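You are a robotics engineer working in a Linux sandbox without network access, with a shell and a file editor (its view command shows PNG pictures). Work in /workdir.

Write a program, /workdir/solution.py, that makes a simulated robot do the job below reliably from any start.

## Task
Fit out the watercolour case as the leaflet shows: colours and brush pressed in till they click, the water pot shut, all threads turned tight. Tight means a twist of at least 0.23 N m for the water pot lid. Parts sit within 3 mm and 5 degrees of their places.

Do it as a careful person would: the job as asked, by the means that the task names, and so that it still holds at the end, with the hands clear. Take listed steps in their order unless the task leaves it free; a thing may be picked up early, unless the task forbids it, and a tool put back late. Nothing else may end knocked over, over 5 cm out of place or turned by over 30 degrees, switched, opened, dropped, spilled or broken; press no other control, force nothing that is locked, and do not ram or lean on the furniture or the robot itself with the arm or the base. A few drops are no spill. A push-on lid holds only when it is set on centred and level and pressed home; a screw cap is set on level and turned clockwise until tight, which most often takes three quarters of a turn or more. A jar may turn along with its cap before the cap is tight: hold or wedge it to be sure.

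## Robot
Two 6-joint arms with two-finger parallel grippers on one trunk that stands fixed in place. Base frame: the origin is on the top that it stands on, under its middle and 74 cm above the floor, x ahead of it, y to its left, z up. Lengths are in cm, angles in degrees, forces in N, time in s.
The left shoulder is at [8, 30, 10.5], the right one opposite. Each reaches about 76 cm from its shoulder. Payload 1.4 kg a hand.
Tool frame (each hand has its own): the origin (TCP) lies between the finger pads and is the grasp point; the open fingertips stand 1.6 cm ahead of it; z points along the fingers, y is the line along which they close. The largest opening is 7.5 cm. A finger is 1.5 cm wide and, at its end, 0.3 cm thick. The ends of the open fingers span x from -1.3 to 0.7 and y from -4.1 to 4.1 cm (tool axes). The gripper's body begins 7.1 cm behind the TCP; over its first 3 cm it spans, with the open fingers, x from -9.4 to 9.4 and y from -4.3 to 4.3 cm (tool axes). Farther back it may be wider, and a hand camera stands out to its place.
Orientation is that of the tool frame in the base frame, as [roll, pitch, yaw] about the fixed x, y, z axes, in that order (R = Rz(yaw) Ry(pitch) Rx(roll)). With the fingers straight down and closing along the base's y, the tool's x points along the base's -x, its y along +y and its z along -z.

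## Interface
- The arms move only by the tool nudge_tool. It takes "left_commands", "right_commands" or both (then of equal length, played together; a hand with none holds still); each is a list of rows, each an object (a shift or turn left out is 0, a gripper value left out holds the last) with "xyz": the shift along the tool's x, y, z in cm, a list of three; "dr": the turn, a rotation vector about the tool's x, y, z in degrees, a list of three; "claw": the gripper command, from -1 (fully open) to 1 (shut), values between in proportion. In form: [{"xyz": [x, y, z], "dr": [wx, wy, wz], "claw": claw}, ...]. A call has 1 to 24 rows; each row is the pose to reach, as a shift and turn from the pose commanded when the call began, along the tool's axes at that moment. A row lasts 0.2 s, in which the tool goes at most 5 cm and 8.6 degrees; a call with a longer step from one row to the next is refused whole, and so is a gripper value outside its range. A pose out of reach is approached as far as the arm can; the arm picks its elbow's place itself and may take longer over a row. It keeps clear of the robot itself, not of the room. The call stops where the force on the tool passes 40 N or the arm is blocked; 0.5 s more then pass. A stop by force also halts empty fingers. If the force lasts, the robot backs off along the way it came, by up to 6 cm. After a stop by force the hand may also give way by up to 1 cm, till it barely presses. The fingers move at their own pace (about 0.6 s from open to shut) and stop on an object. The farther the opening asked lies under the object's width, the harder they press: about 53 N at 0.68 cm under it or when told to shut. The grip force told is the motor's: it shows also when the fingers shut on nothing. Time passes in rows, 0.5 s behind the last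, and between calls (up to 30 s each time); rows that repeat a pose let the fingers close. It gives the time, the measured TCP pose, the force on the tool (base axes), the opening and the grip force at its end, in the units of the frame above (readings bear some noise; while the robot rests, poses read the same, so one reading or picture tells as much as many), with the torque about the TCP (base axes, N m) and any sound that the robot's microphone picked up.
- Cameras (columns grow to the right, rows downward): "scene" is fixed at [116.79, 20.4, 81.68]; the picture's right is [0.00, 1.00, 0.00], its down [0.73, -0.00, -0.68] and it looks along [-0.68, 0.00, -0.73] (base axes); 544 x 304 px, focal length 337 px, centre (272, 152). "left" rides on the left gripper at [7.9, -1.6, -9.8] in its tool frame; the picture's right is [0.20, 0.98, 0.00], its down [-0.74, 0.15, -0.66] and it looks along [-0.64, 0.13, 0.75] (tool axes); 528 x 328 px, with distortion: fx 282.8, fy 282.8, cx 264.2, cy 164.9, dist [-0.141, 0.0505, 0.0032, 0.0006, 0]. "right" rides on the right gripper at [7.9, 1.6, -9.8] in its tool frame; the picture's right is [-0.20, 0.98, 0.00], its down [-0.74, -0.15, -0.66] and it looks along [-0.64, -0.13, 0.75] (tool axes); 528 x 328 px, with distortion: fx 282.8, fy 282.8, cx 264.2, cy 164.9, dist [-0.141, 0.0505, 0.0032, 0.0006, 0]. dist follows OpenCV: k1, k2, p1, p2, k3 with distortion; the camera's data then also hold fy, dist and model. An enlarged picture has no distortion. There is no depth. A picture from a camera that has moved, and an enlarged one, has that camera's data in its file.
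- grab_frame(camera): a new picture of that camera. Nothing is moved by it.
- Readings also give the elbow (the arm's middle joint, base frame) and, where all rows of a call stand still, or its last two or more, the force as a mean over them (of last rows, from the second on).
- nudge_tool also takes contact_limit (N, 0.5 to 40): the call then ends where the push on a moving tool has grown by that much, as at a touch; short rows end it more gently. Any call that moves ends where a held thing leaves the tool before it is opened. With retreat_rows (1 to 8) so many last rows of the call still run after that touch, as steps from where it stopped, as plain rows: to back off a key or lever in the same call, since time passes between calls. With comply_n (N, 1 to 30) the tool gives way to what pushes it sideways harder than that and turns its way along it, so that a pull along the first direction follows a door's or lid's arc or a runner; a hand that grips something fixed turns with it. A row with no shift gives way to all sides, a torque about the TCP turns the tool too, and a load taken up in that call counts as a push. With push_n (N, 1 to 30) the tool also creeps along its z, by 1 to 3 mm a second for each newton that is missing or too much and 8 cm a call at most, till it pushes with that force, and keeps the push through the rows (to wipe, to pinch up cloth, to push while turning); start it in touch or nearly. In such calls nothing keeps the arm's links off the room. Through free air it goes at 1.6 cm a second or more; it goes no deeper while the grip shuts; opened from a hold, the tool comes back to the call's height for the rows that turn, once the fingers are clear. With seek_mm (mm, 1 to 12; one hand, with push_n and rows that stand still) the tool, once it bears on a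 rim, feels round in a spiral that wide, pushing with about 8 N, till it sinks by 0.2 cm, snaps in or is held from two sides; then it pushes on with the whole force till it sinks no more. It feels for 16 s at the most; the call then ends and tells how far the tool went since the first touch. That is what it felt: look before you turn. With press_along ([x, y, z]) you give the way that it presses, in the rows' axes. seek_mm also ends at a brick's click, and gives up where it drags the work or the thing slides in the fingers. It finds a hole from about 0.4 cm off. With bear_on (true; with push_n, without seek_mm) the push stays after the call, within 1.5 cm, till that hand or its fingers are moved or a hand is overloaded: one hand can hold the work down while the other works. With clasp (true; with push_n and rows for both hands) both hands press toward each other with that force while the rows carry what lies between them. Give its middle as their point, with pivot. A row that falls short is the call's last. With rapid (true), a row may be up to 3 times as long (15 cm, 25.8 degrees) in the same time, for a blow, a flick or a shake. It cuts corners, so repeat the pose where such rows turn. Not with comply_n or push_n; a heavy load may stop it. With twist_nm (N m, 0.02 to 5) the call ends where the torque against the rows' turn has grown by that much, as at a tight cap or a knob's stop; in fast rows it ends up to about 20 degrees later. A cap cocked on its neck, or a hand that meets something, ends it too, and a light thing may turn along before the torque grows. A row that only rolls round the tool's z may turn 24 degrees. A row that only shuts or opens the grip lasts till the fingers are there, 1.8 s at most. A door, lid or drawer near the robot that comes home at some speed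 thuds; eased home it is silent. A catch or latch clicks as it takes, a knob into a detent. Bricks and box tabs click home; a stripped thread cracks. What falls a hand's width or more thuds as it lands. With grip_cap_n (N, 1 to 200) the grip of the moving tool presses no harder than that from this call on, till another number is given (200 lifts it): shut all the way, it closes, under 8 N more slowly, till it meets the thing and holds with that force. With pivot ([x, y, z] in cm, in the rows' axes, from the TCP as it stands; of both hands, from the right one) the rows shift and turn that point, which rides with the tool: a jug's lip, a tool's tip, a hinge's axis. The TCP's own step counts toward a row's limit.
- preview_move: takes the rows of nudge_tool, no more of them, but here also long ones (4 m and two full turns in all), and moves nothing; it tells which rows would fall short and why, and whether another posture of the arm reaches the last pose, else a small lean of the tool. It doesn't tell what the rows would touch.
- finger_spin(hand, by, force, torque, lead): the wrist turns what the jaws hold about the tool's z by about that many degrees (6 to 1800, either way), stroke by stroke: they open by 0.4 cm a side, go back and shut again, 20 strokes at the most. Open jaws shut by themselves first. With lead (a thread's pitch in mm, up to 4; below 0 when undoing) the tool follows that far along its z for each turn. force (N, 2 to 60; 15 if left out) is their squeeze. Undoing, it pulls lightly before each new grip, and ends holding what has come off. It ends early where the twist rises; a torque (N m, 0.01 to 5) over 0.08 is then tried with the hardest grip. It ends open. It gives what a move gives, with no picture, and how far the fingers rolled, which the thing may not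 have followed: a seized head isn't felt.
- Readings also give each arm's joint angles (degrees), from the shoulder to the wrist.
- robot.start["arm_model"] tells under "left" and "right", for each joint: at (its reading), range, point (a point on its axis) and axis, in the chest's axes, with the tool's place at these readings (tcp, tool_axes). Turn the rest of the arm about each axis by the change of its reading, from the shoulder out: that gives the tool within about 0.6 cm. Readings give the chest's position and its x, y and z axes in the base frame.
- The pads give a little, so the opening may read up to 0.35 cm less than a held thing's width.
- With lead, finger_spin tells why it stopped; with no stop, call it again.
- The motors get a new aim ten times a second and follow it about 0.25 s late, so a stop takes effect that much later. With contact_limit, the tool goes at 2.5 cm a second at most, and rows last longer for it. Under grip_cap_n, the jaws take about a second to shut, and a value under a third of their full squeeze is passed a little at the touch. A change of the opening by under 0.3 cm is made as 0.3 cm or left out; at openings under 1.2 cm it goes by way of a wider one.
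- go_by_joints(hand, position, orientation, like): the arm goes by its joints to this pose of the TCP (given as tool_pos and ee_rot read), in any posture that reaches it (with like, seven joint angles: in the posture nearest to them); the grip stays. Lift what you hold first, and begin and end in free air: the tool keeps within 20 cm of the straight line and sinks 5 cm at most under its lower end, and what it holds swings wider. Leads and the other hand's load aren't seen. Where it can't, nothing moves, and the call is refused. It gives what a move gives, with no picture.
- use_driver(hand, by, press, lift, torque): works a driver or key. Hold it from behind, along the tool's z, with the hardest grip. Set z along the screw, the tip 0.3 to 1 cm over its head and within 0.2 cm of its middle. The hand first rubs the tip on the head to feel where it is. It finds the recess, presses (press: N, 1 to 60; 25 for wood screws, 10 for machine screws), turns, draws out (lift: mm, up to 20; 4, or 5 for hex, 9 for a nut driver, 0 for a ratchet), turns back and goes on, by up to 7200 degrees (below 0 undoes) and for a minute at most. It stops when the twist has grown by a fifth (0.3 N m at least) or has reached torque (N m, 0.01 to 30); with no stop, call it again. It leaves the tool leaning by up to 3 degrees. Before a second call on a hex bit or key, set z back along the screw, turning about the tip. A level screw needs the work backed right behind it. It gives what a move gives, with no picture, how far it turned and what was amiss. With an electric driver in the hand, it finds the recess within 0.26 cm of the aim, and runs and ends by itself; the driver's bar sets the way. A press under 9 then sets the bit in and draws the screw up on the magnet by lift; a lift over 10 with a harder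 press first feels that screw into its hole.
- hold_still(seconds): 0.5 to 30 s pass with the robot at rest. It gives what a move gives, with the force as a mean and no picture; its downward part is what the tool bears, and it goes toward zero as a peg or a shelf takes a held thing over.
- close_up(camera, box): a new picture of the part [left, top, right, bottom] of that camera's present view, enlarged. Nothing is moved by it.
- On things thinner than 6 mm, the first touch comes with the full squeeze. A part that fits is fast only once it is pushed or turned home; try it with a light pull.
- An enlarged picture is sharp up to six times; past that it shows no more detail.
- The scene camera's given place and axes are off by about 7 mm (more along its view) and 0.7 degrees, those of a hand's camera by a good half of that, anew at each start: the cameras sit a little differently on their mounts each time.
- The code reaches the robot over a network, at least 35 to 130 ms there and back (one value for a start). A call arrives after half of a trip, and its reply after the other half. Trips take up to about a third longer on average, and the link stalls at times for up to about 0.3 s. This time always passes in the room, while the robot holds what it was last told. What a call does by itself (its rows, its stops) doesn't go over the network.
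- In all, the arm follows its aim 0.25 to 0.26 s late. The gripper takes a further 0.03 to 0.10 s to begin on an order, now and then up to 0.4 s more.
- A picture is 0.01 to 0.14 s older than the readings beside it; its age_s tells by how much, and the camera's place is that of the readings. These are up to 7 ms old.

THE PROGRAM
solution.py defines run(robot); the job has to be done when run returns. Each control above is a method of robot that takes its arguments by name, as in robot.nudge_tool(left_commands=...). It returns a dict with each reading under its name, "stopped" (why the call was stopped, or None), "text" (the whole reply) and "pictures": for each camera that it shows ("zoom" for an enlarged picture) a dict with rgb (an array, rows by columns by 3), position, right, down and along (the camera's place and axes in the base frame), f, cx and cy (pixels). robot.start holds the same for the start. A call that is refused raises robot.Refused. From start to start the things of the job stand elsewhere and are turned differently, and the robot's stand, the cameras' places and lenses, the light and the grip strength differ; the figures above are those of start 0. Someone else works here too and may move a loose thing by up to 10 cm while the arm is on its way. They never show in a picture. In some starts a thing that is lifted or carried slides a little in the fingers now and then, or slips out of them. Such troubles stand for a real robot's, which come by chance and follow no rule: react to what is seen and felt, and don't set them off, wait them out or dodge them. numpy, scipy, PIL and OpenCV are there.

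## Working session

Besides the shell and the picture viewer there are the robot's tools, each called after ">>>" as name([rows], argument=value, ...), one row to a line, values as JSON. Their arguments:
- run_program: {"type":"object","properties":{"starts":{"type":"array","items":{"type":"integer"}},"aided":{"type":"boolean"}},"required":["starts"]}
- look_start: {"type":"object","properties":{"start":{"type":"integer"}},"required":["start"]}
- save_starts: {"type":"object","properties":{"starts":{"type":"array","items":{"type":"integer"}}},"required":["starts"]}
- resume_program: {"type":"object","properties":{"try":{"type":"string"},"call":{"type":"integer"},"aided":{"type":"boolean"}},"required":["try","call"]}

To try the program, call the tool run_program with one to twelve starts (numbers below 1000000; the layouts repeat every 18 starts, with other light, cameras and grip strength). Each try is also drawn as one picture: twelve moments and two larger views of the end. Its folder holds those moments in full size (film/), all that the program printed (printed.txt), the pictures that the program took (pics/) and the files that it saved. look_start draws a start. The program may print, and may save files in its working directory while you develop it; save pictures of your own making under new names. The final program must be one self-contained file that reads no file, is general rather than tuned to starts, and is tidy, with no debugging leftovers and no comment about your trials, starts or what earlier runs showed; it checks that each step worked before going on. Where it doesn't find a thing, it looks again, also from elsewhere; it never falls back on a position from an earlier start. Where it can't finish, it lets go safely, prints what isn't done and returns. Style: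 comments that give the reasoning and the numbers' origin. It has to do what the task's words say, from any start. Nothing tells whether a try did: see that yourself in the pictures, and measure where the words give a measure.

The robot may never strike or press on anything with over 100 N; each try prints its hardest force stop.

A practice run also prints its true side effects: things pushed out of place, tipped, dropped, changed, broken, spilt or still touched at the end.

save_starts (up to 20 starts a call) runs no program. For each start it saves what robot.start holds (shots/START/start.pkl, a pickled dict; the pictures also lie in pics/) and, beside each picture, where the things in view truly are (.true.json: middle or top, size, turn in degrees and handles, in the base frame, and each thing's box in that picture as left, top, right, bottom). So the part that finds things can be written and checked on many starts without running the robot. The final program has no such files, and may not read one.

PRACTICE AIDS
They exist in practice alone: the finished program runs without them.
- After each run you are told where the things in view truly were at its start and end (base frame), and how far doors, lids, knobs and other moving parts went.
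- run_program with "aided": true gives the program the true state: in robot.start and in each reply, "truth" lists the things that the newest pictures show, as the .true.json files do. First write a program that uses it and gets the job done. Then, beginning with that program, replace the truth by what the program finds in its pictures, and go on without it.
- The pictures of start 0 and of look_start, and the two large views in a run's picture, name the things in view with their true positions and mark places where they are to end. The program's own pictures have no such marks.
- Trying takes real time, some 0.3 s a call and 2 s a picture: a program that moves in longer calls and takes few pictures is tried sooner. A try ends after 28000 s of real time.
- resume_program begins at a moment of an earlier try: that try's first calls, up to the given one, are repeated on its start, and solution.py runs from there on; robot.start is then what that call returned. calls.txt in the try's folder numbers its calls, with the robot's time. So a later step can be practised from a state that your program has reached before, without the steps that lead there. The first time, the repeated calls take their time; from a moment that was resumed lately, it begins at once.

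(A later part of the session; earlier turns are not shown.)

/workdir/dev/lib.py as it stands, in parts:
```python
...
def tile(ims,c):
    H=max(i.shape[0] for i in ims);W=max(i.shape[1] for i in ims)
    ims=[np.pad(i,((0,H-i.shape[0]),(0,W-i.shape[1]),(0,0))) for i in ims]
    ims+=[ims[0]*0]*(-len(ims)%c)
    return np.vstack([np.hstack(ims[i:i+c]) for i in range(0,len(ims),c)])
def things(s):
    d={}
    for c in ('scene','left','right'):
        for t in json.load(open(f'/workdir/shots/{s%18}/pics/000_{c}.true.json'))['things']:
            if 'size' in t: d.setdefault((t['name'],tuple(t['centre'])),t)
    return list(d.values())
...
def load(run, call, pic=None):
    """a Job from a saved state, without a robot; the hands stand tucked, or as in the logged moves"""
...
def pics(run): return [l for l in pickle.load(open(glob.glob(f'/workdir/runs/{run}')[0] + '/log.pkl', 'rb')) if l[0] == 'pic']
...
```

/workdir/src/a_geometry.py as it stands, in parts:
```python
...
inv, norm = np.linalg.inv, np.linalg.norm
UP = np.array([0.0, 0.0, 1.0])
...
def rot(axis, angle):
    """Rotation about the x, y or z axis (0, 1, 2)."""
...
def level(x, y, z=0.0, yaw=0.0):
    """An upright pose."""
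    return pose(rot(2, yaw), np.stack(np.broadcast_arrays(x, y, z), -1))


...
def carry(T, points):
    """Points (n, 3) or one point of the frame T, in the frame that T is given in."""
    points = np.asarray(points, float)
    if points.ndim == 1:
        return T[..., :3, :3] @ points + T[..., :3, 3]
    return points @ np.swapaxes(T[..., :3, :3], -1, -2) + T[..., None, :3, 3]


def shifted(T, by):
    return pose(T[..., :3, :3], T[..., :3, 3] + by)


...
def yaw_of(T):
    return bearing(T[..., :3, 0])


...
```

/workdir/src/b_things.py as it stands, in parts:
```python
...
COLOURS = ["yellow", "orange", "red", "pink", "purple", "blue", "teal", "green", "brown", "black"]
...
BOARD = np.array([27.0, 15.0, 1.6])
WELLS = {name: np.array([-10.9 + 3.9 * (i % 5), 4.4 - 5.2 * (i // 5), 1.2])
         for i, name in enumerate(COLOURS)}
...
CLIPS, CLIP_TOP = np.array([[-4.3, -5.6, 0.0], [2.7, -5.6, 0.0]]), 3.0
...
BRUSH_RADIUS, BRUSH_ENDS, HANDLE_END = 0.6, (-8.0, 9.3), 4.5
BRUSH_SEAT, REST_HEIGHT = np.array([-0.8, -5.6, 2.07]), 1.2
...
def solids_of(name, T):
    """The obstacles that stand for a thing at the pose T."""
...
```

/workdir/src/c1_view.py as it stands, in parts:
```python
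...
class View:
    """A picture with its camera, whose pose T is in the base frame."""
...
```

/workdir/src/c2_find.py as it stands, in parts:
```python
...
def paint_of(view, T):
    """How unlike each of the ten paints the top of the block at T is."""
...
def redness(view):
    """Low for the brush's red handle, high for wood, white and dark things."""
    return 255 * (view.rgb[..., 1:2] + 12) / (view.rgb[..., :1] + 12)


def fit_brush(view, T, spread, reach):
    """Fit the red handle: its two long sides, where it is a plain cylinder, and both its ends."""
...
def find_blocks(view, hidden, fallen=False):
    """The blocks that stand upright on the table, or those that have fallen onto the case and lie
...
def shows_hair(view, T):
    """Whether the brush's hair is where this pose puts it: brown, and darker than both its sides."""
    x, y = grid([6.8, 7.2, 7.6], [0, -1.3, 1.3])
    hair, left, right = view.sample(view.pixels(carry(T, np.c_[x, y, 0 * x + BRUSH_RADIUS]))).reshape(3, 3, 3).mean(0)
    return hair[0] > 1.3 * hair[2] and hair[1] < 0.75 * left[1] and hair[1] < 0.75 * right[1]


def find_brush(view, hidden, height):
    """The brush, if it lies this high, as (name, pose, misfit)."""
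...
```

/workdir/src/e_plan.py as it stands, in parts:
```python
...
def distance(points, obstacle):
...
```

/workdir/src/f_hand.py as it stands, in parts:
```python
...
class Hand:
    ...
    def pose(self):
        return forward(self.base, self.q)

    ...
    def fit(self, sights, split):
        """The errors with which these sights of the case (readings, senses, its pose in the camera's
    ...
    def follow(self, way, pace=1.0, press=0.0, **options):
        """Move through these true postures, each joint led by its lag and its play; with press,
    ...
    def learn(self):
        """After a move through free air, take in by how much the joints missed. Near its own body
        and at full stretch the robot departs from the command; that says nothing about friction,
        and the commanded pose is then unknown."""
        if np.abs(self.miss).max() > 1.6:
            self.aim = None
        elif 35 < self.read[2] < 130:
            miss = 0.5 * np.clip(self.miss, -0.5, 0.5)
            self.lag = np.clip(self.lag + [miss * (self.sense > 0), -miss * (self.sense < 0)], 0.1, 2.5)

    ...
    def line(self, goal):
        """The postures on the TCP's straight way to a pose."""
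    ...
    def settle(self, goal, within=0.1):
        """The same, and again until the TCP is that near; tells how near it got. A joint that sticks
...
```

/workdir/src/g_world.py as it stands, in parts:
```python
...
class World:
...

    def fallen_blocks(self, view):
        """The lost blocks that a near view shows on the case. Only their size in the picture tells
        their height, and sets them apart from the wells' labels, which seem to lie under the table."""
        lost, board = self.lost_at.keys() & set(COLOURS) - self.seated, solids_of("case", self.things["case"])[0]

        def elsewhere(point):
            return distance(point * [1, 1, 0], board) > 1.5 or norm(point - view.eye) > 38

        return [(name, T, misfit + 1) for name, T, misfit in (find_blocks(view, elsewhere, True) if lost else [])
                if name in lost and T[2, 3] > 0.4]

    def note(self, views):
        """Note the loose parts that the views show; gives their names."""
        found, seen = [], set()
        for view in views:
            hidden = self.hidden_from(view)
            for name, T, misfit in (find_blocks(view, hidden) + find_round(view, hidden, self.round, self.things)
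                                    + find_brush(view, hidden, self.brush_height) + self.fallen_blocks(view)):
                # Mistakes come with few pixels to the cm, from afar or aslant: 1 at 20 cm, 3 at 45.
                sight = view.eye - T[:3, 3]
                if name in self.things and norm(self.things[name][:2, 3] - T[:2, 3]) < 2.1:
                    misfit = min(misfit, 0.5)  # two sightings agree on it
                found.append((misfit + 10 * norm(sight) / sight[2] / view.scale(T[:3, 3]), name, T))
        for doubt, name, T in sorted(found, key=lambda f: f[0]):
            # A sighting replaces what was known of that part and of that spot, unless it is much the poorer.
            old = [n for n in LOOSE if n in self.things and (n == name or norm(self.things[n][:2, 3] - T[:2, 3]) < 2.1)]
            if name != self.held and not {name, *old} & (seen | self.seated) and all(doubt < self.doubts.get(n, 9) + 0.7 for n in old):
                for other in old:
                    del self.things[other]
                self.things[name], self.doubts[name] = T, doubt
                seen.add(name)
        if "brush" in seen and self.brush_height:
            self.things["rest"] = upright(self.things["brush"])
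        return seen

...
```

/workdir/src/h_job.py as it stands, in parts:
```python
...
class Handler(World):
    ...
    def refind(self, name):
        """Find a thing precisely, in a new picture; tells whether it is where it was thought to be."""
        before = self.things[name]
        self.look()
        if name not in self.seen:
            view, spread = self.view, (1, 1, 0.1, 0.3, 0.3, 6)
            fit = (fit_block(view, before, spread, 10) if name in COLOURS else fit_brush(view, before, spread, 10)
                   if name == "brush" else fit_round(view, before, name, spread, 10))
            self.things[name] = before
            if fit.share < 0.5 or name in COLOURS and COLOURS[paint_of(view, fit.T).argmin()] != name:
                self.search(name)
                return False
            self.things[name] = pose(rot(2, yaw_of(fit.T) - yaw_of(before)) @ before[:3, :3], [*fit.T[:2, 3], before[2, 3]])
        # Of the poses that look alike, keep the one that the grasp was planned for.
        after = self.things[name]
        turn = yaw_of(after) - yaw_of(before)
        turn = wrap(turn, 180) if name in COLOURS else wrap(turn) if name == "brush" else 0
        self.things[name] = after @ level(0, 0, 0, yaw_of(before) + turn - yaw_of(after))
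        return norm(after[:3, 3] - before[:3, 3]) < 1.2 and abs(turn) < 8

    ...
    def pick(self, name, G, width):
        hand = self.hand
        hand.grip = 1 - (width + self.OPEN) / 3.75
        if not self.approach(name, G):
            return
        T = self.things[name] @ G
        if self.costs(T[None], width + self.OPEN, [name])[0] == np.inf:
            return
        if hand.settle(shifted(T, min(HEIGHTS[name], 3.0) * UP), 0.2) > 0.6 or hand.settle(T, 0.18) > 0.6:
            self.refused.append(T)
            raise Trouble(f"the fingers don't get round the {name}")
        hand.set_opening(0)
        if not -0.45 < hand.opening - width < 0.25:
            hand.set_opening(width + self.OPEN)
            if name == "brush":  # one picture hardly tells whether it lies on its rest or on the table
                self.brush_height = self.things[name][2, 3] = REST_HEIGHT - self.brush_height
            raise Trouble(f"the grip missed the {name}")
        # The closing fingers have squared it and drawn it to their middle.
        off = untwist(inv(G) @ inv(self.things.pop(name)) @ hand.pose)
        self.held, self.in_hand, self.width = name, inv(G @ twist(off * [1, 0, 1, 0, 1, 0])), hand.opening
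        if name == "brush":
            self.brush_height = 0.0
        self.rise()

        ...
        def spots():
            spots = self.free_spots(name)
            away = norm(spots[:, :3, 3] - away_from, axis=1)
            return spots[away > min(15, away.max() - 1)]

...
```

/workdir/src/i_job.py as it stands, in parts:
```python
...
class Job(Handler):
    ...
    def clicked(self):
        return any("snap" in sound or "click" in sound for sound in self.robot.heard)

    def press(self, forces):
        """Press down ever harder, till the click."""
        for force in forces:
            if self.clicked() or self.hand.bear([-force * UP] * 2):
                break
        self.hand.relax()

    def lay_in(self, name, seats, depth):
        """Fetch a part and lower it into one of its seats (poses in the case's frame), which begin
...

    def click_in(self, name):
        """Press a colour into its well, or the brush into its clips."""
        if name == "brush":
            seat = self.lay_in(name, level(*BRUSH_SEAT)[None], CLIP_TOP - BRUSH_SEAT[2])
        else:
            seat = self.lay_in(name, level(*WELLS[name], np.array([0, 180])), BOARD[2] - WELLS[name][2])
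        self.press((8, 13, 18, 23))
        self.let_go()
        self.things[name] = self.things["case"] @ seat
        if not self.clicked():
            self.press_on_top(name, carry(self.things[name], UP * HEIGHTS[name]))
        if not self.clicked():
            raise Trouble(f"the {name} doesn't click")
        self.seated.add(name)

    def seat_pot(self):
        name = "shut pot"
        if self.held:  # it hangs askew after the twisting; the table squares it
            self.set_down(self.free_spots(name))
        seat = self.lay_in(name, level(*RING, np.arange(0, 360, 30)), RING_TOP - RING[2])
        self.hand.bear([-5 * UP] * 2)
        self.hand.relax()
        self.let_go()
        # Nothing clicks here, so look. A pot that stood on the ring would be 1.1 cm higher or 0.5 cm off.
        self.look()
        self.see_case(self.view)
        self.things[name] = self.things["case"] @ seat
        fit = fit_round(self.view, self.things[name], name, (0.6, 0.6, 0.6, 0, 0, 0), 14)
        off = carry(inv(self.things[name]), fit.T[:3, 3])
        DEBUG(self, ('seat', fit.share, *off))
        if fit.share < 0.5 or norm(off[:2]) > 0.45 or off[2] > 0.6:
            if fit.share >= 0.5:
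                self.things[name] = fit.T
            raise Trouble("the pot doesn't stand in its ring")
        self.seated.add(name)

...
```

```bash
cd /workdir && cat > tmp/e.py <<'E'
from dev.ed import *
sub('f_hand','''        and at full stretch the robot departs from the command; that says nothing about friction,
        and the commanded pose is then unknown."""
        if np.abs(self.miss).max() > 1.6:
            self.aim = None
''','''        and at full stretch the robot departs from the command and takes long to come to rest; that
        says nothing about friction, and the commanded pose is then unknown."""
        if np.abs(self.miss).max() > 1.6:
            self.robot.hold_still(seconds=2)
            self.aim = None
''')
cut('g_world','''    def fallen_blocks(self, view):''','''    def note(self, views):''','''    def lost_on_case(self, view):
        """The lost parts that a near view shows on the case. Only their size in the picture tells
        the blocks' height, and sets them apart from the wells' labels, which seem to lie under the table."""
        lost, board = self.lost_at.keys() - self.seated, solids_of("case", self.things["case"])[0]

        def elsewhere(point):
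            return distance(point * [1, 1, 0], board) > 1.5 or norm(point - view.eye) > 38

        found = find_blocks(view, elsewhere, True) if lost & set(COLOURS) else []
        found += find_brush(view, elsewhere, BRUSH_SEAT[2]) if "brush" in lost else []
        return [(name, T, misfit + 1) for name, T, misfit in found if name in lost and T[2, 3] > 0.4]

''')
sub('g_world','self.fallen_blocks(view)','self.lost_on_case(view)')
sub('h_job','view, spread = self.view, (1, 1, 0.1, 0.3, 0.3, 6)','view, spread = self.view, (1, 1, 0, 0, 0, 6)')
sub('h_job','''            if fit.share < 0.5 or name in COLOURS and COLOURS[paint_of(view, fit.T).argmin()] != name:
''','''            least = 0.3 if name == "brush" else 0.5  # a third of the brush may lie outside the picture
            if fit.share < least or name in COLOURS and COLOURS[paint_of(view, fit.T).argmin()] != name:
''')
sub('h_job','''            self.things[name] = pose(rot(2, yaw_of(fit.T) - yaw_of(before)) @ before[:3, :3], [*fit.T[:2, 3], before[2, 3]])
''','''            self.things[name] = fit.T
''')
sub('h_job','''            if name == "brush":  # one picture''','''            if name == "brush" and self.things[name][2, 3] < BOARD[2]:  # one picture''')
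sub('i_job','''            seat = self.lay_in(name, level(*BRUSH_SEAT)[None], CLIP_TOP - BRUSH_SEAT[2])
        else:
            seat = self.lay_in(name, level(*WELLS[name], np.array([0, 180])), BOARD[2] - WELLS[name][2])
        self.press((8, 13, 18, 23))
''','''            seat = self.lay_in(name, level(*BRUSH_SEAT)[None], CLIP_TOP - BRUSH_SEAT[2])
            self.press_brush(self.things["case"] @ seat)
        else:
            seat = self.lay_in(name, level(*WELLS[name], np.array([0, 180])), BOARD[2] - WELLS[name][2])
            self.press((8, 13, 18, 23))
''')
sub('i_job','''    def click_in(self, name):
''','''    def press_brush(self, seat):
        """It clicks only within 0.25 cm of its place, and a camera that looks along it can't tell
        that for sure. So if it doesn't, ease it up, shift it between the clips and press again."""
        for along in (0, 0.3, -0.3, 0.6, -0.6):
            if along:
                T = seat @ level(along, 0) @ inv(self.in_hand)
                self.hand.settle(shifted(T, 0.4 * UP), 0.1)
                self.hand.follow(self.hand.line(T), 0.2)
            self.press((8, 13, 19))
            if self.clicked():
                return

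    def click_in(self, name):
''')
E
./py tmp/e.py; cat > tmp/q27.py <<'E'
from dev.lib import *
P=[p for p in pics('045_start84') if p[4]=='brush']
w=load('045_start84',726)
for p in P[5:16]:
    v=View(p[1]); w.things=dict(p[5]); C=w.things['case']
    print('%.0f'%p[9],[(n,carry(inv(C),T[:3,3]),m) for n,T,m in w.lost_on_case(v)], 'brush' in p[5] and fit_brush(v,p[5]['brush'],(1,1,0,0,0,6),10).share, norm(v.eye-C[:3,3]).round())
E
./py tmp/q27.py
```

```text
615 [] 0.4523809523809524 20.0
618 [] False 28.0
621 [] False 28.0
623 [('brush', array([-1.17, -5.64,  1.97]), np.float64(1.1428571428571428)), ('brush', array([-1.17, -5.64,  1.97]), np.float64(1.1428571428571428)), ('brush', array([-1.17, -5.64,  1.97]), np.float64(1.1428571428571428))] False 31.0
624 [] False 35.0
627 [] False 29.0
629 [] False 25.0
632 [] False 39.0
635 [] False 42.0
638 [] False 26.0
643 [] False 45.0
```

```bash
cd /workdir && cat > tmp/q27.py <<'E'
from dev.lib import *
P=[p for p in pics('045_start84') if p[4]=='brush']
ims=[]
for p in [P[6],P[7],P[10]]:
    v=View(p[1]); R=redness(v)[...,0]; ims.append(np.vstack([v.rgb,np.dstack([(R<90)*255,(R<110)*255,(R<130)*255])]))
    for th in (90,110,130):
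      for _,flat in spots(v,R,(th,),2.67,(8,40)):
        centre, sides, angle = cv2.minAreaRect(flat); print(p[9],th,np.array(sides))
        for turn in (0,180):
            T = level(*centre, 2.07, angle + 90 * (sides[0] < sides[1]) + turn) @ level(-(HANDLE_END + BRUSH_ENDS[0]) / 2, 0)
            fit = fit_brush(v, T, (1, 1, 0.5, 0, 0.5, 5), 4); print('   ',fit.share,shows_hair(v,fit.T))
wr(tile(ims,3))
E
./py tmp/q27.py
```

```text
617.8 110 [11.1   3.09]
    0.5 False
    0.2619047619047619 False
621.4 110 [14.36  4.14]
    0.30952380952380953 False
    0.11904761904761904 False
626.7 110 [7.43 3.17]
    0.2619047619047619 False
    0.35714285714285715 False
```

View /workdir/tmp/a.png

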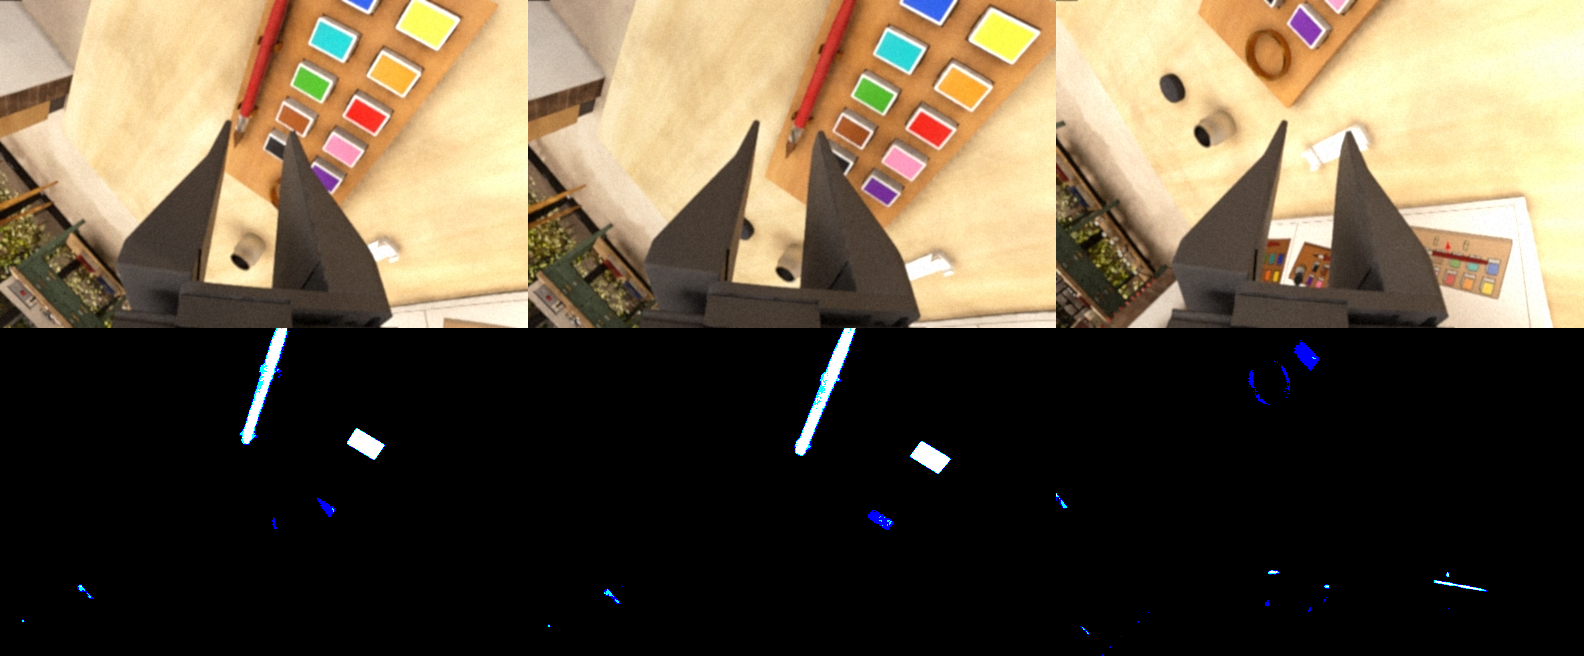

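```bash
cd /workdir && wc src/*.py && cat src/g_world.py
```

```text
   164    874   6093 src/a_geometry.py
    68    566   3736 src/b_things.py
   122    833   6383 src/c1_view.py
   333   2801  19346 src/c2_find.py
    56    586   3790 src/c3_held.py
   142   1008   7835 src/e_plan.py
   269   1702  13563 src/f_hand.py
   321   2187  18197 src/g_world.py
   338   2503  19315 src/h_job.py
   385   1996  18183 src/i_job.py
  2198  15056 116441 total


# ======================================================================================
# Knowing where things are
# ======================================================================================

TUCKED = np.array([0, -20, 108, 80, 0, 0])  # a posture with the hand 18 cm out from the waist and as high


class World:
    """The robot's hands, and the poses of the things by their names."""

    def __init__(self, robot):
        self.robot = Link(robot)
        self.hands = {side: Hand(self.robot, side) for side in MIRROR}
        self.hand, self.other = self.hands.values()
        self.things, self.doubts, self.lost_at = {}, {}, {}
        self.brush_height = REST_HEIGHT  # till it has been taken off its rest
        self.round = ["lid", "pot"]  # till they make up the shut pot
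        self.seated = set()  # what is in its place in the case
        self.held, self.in_hand = None, None  # the name of what the hand holds, and its pose in the tool frame
        self.view, self.seen = None, set()  # the hand's last picture, and the parts in it
        self.scene_error, self.table = np.eye(4), None

    # ---------------------------------------------------------------- moving about

    @contextlib.contextmanager
    def other_hand(self):
        """Work with the other hand for a while."""
        self.hand, self.other, held, self.held = self.other, self.hand, self.held, None
        try:
            yield self.hand
        finally:
            self.hand, self.other, self.held = self.other, self.hand, held

    def space(self, opening=None, without=(), loaded=True):
        obstacles = [s for name, T in self.things.items() if name not in without for s in solids_of(name, T)]
        load = None
        if self.held and loaded:
            load = balls_of(self.held)
            load[:, :3] = carry(self.in_hand, load[:, :3])
        return Space(self.hand, self.hand.opening if opening is None else opening, obstacles,
                     None if "other arm" in without else self.other, load)

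    def travel(self, q, margin=2.0):
        """Go to a posture by a clear way."""
        if leeway(q) < 0:
            raise Trouble("a place is out of the arm's reach")
        if self.hand.follow(self.space().route(self.hand.q, q, margin)):
            raise Trouble("the arm was stopped: " + self.hand.reply["stopped"])
        self.hand.learn()

    def tuck(self):
        """Fold the arm up, and turn it off the case if it is near."""
        hand = self.hand
        Q = TUCKED + np.outer(np.arange(-110, 111, 10), np.eye(6)[0])
        beside = self.things["case"][:3, 3] + [0, -10 * np.sign(WAIST[hand.side][1]), 0]
        away = norm((forward(hand.base, Q)[:, :3, 3] - beside)[:, :2], axis=1)
        cost = 0.1 * np.abs(Q[:, 0] - hand.q[0]) + 10 * np.maximum(4 - self.space().gap(Q), 0) - np.minimum(away, 32)
        self.travel(Q[cost.argmin()], 3.0)

    def lookouts(self, point, distances, margin):
        """Clear postures that have the point in the camera's view, and how slantwise (degrees)."""
        hand = self.hand
        a, t, d = grid(np.arange(-100, 101, 25), [-20, 0, 15, 30, 45], distances)
        turn, tilt, roll, distance = np.c_[[a, t, 0 * a, d], grid([-15, 0, 15], [30, 45, 60], [-90, -60, 60, 90], distances)]
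        T = tool(np.zeros(3), bearing(point - WAIST[hand.side]) + turn, tilt, roll)
        # This line of sight passes over the fingertips and lies in the picture's upper half.
        sight = np.array([-0.39, -0.1 * MIRROR[hand.side], 0.92])
        T[:, :3, 3] = point - (T[:, :3, :3] @ (CAMERA_IN_TOOL[hand.side] + distance[:, None] * sight)[..., None])[..., 0]
        Q, slant = inverse(hand.base, T), np.degrees(np.arccos(-(T[:, :3, :3] @ sight)[:, 2]))
        good = (hand.room(Q) > 6) & (self.space().gap(Q) > margin)
        return Q[good], slant[good]

    def face(self, point, distances=(20, 26, 32), avoid=()):
        """Go to a handy posture, unlike those to avoid, that has a point in view; tells whether there is one."""
        for margin, reach in ((2.5, distances), (1.0, (*distances, 38, 46))):
            Q, slant = self.lookouts(point, reach, margin)
            if len(Q):
                eyes = carry(forward(self.hand.base, Q), CAMERA_IN_TOOL[self.hand.side])
                cost = np.abs(slant - 20) + 0.1 * norm(Q - self.hand.q, axis=1) + norm(eyes - point, axis=1)
                for q in avoid:
                    cost += np.maximum(60 - norm(Q - q, axis=1), 0)
                self.travel(Q[cost.argmin()])
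                return True
        return False

    # ---------------------------------------------------------------- looking

    def hidden_from(self, view):
        """A test whether a point is out of the view's sight, or in a place where no loose part
        can be: the leaflet and the case's wells carry pictures of the parts."""
        screen, board = (solids_of(name, self.things[name])[0] for name in ("leaflet", "case"))

        def hidden(point):
            sight = np.linspace(point, view.eye, int(min(norm(view.eye - point), 200)) + 2)
            return (distance(sight, screen).min() < -1 or distance(point * [1, 1, 0], board) < 0.3
                    or norm(point - WAIST[self.hand.side]) > 90)
        return hidden

    def lost_on_case(self, view):
        """The lost parts that a near view shows on the case. Only their size in the picture tells
        the blocks' height, and sets them apart from the wells' labels, which seem to lie under the table."""
        lost, board = self.lost_at.keys() - self.seated, solids_of("case", self.things["case"])[0]

        def elsewhere(point):
            return distance(point * [1, 1, 0], board) > 1.5 or norm(point - view.eye) > 38

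        found = find_blocks(view, elsewhere, True) if lost & set(COLOURS) else []
        found += find_brush(view, elsewhere, BRUSH_SEAT[2]) if "brush" in lost else []
        return [(name, T, misfit + 1) for name, T, misfit in found if name in lost and T[2, 3] > 0.4]

    def note(self, views):
        """Note the loose parts that the views show; gives their names."""
        found, seen = [], set()
        for view in views:
            hidden = self.hidden_from(view)
            for name, T, misfit in (find_blocks(view, hidden) + find_round(view, hidden, self.round, self.things)
                                    + find_brush(view, hidden, self.brush_height) + self.lost_on_case(view)):
                # Mistakes come with few pixels to the cm, from afar or aslant: 1 at 20 cm, 3 at 45.
                sight = view.eye - T[:3, 3]
                if name in self.things and norm(self.things[name][:2, 3] - T[:2, 3]) < 2.1:
                    misfit = min(misfit, 0.5)  # two sightings agree on it
                found.append((misfit + 10 * norm(sight) / sight[2] / view.scale(T[:3, 3]), name, T))
        for doubt, name, T in sorted(found, key=lambda f: f[0]):
            # A sighting replaces what was known of that part and of that spot, unless it is much the poorer.
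            old = [n for n in LOOSE if n in self.things and (n == name or norm(self.things[n][:2, 3] - T[:2, 3]) < 2.1)]
            if name != self.held and not {name, *old} & (seen | self.seated) and all(doubt < self.doubts.get(n, 9) + 0.7 for n in old):
                for other in old:
                    del self.things[other]
                self.things[name], self.doubts[name] = T, doubt
                seen.add(name)
        if "brush" in seen and self.brush_height:
            self.things["rest"] = upright(self.things["brush"])
        return seen

    def look(self):
        """Take a picture with the hand, and note the parts in it."""
        self.view = self.hand.look()
        self.seen = self.note([self.view])

    def search(self, name):
        """Look for a part: where it was last, with the fixed camera, then all round with the hand."""
        if name in self.things:
            self.lost_at[name] = self.things.pop(name)[:3, 3] * [1, 1, 0]
        near = self.lost_at.get(name, self.things["case"][:3, 3])
        if name in self.lost_at and self.face(near + UP, (28, 32)):
            self.look()
        if name not in self.things:
            self.note(self.scene_tiles(self.scene_view()))
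        # The parts lie within 50 cm of the case, in front of the leaflet.
        spots = around(self.things["case"], 48, 8)[:, :3, 3] + UP
        away = norm(spots - WAIST[self.hand.side], axis=1)
        spots = spots[(away > 12) & (away < 78) & (spots[:, 0] > 3) & (norm(spots - self.things["case"][:3, 3], axis=1) < 50)
                      & (carry(inv(self.things["leaflet"]), spots)[:, 1] < 6)
                      & (self.over_table(spots) > -14)]
        while name not in self.things and len(spots):
            k = norm(spots - near, axis=1).argmin()
            spot, spots = spots[k], np.delete(spots, k, 0)
            if self.face(spot, (28, 34)):
                self.look()
                open_view = self.view.pixels(spots)[:, 1] < 0.55 * self.view.size[1]  # the fingers hide the lower part
                spots = spots[~(self.view.shows(spots, 45) & open_view & (norm(spots - self.view.eye, axis=1) < 42))]
        if name not in self.things:
            raise Trouble(f"the {name} is nowhere to be seen")

    def move_case(self, T):
        for name in self.things.keys() & self.seated:
            self.things[name] = T @ inv(self.things["case"]) @ self.things[name]
        self.things["case"] = T

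    def see_case(self, view):
        """Note the case's pose from a close view; tells whether that worked."""
        wells, sizes = well_colours(self.seated)
        case, score = find_case(view, self.things["case"], 1.2, 2.5, self.seated)
        anywhere, best = find_case(view, self.things["case"], 12, 30, self.seated)
        moved = best > max(score + 1, 3)
        case = anywhere if moved else self.things["case"]
        shown = view.shows(carry(case, wells), 8)
        if shown.sum() < 2:
            return False
        fit = fit_patches(view, case, wells[shown], sizes[shown], (0.5, 0.5, 0.12, 0.3, 0.3, 2), 9 if moved else 7)
        if fit.agree.sum() < 30:
            return False
        self.move_case(fit.T)
        return True

    def look_at_case(self):
        """Find the case from above, and with the fixed camera if it is no longer there."""
        tried = []
        for _ in range(3):
            self.move_case(upright(self.things["case"]))
            if self.face(carry(self.things["case"], WELLS["pink"]), (24, 30), tried) and self.see_case(self.hand.look()):
                return
            tried.append(self.hand.q)
            case, score = find_case(self.scene_view(), self.things["case"], 20, 45, self.seated)
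            if score > 2.4:
                self.move_case(case)
        raise Trouble("the case is not found")

    def see_leaflet(self):
        """Find the leaflet anew, with the hand's camera and the fixed one."""
        views = []
        if self.face(carry(self.things["leaflet"], [0, 4, 8]), (32, 40)):
            views.append(self.hand.look())
        leaflet, match = find_leaflet(views + [self.scene_view()], around(self.things["leaflet"], 6, 1, 15, 3))
        if match > 0.4:
            self.things["leaflet"] = leaflet

    def scene_view(self, box=None):
        """The fixed camera's picture, or an enlarged part of it, with the arms marked."""
        view = View(self.robot.close_up(camera="scene", box=[int(v) for v in box])["pictures"]["zoom"] if box is not None
                    else self.robot.grab_frame(camera="scene")["pictures"]["scene"])
        view.T = self.scene_error @ view.T
        for hand in self.hands.values():
            view.block(*arm_balls(hand.base, hand.q, hand_balls(hand.side, hand.opening)))
        return view

    def scene_tiles(self, scene):
        """Enlarged pictures, at 8 pixels per cm, of what the arm can reach; they overlap."""
        size = scene.size * min(scene.scale(self.things["case"][:3, 3]) / 8, 0.6)
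        counts = np.ceil((scene.size - 0.2 * size) / (0.8 * size)).astype(int)
        tiles = []
        for corner in itertools.product(*(np.linspace(0, s, n) for s, n in zip(scene.size - size, counts))):
            spots = scene.on_plane(corner + size * np.array(grid([0.2, 0.5, 0.8], [0.2, 0.5, 0.8])).T, 0)
            if ((norm(spots - WAIST[self.hand.side], axis=1) < 75) & (spots[:, 0] > 8)).any():
                tiles.append(self.scene_view([*corner, *(corner + size)]))
        return tiles

    # ---------------------------------------------------------------- the start

    def sight_of_case(self, view, guess):
        """The case's pose in the frame of a camera that is not calibrated yet, or None. Each degree
        that it looks higher than is read distorts a slanting view by 3 %, so try several."""
        read, tries = view.T, []
        across = heading(bearing(guess[:3, 3] - view.eye) + 90)
        for nod in range(-8, 9, 2):
            view.T = twist([*view.eye, *(nod * across)]) @ pose(read[:3, :3])
            tries.append((*find_case(view, guess, 14, 30, self.seated), view.T))
        case, score, view.T = max(tries, key=lambda t: t[1])
        fit = fit_patches(view, case, *well_colours(self.seated), (1.5, 1.5, 1.5, 5, 5, 5), 9)
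        # From afar only a third of the thin rims may show, but all the colours; chance gives under 1.
        return inv(view.T) @ fit.T if score * fit.share > 1.8 else None

    def calibrate(self):
        """Look at the case from postures that differ as much as they can, and fit the arm's errors
        such that all pictures agree on a case that lies on the table. Gives the pictures, and the
        case's first and last pose in this arm's map."""
        hand, last = self.hand, self.things["case"]
        for distances, steepest in (((20, 24, 28), 48), ((22, 28, 36, 44), 62)):
            Q, slant = self.lookouts(carry(last, np.mean(list(WELLS.values()), axis=0)), distances, 3.5)
            Q, weight = Q[slant < steepest], np.array([2, 2, 2, 1, 1, 0.5])
            if len(Q) >= 20:
                break
        if len(Q) < 7:
            raise Trouble("no room to look at the case")
        chosen = [Q[norm(Q - np.median(Q, axis=0), axis=1).argmin()]]
        while len(chosen) < min(len(Q), 12):
            chosen.append(Q[norm((Q[:, None] - np.array(chosen)) * weight, axis=2).min(1).argmax()])
        sights, views, spare, chosen, split = [], [], chosen[7:], chosen[:7], 0
        while len(sights) < 7 + 2 * (split > 0) and chosen + spare and (sights or len(chosen) > 2):
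            pool = chosen or spare
            self.travel(pool.pop(norm(np.array(pool) - hand.q, axis=1).argmin() if sights else 0), 3.0)
            self.robot.hold_still(seconds=0.5)  # till the errors are known, the moves can't be paced by them
            view = hand.look()
            if (case := self.sight_of_case(view, last)) is not None:
                sights.append((hand.read, hand.sense, case))
                views.append(view)
                # Someone may move the case meanwhile: try that between any two of the pictures.
                _, split, hand.errors, first, last = min(
                    (hand.fit(sights, split) for split in range(len(sights))), key=lambda f: f[0])
        if len(sights) < 5:
            raise Trouble("the hand's camera does not find the case")
        for view, (read, sense, _) in zip(views, sights):
            view.T = hand.camera(hand.errors, read, sense)
        return views, first, last

    def survey(self):
        """Find the things with the fixed camera, then with the arm that is nearer to the case."""
        self.scene_error = np.eye(4)
        scene = self.scene_view()
        # The camera's mount is off; the foot plates show by what angle.
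        right, down = np.degrees(find_foot_plates(scene) / scene.f)
        self.scene_error = scene.T @ twist([0, 0, 0, down, -right, 0]) @ inv(scene.T)
        scene.T = self.scene_error @ scene.T
        case = find_case(scene, level(35, 0), 50, 180)[0]
        self.hand, self.other = sorted(self.hands.values(), key=lambda h: norm(case[:3, 3] - WAIST[h.side]))
        # The leaflet stands about 24 cm behind the case; only if it isn't there, search the whole table.
        leaflet, match = find_leaflet([scene], around(case @ level(5, 24), 16, 2, 30, 6))
        if match < 0.4:
            leaflet = find_leaflet([scene], around(level(35, 0), 54, 3, 180, 12))[0]
        self.things = {"case": case, "leaflet": leaflet}
        self.note(self.scene_tiles(scene))
        with self.other_hand():
            self.tuck()
        views, first, self.things["case"] = self.calibrate()
        # The fixed camera is off by more than the hand's, unless the case was moved in between.
        if norm(first[:3, 3] - case[:3, 3]) < 2.5:
            shift = pose(p=first[:3, 3] - case[:3, 3])
            self.things.update({name: shift @ T for name, T in self.things.items() if name != "case"})
            self.scene_error, scene.T = shift @ self.scene_error, shift @ scene.T
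        # The arms have moved, so the fixed camera now sees other parts of the leaflet.
        self.things["leaflet"] = find_leaflet([scene, self.scene_view()], around(self.things["leaflet"], 10, 2, 18, 6))[0]
        self.note(views)
        self.outline_table()
        for name in COLOURS + ["brush"] + self.round:
            if name not in self.things:
                with contextlib.suppress(Trouble):
                    self.search(name)
        self.outline_table()

    def over_table(self, points):
        """How far points lie inside the known part of the table."""
        return np.array([cv2.pointPolygonTest(self.table, plain(p[:2]), True) for p in points])

    def outline_table(self):
        """The table's edges are not known, but between the things that stand on it there is table."""
        corners = np.array(grid([-0.5, 0.5], [-0.5, 0.5], [0])).T
        self.table = cv2.convexHull(np.concatenate(
            [[T[:3, 3] for T in self.things.values()], carry(self.things["case"], corners * BOARD)]
            + [at + corners * [*FOOT_PLATE, 0] for at in WAIST.values()])[:, :2].astype(np.float32))
```

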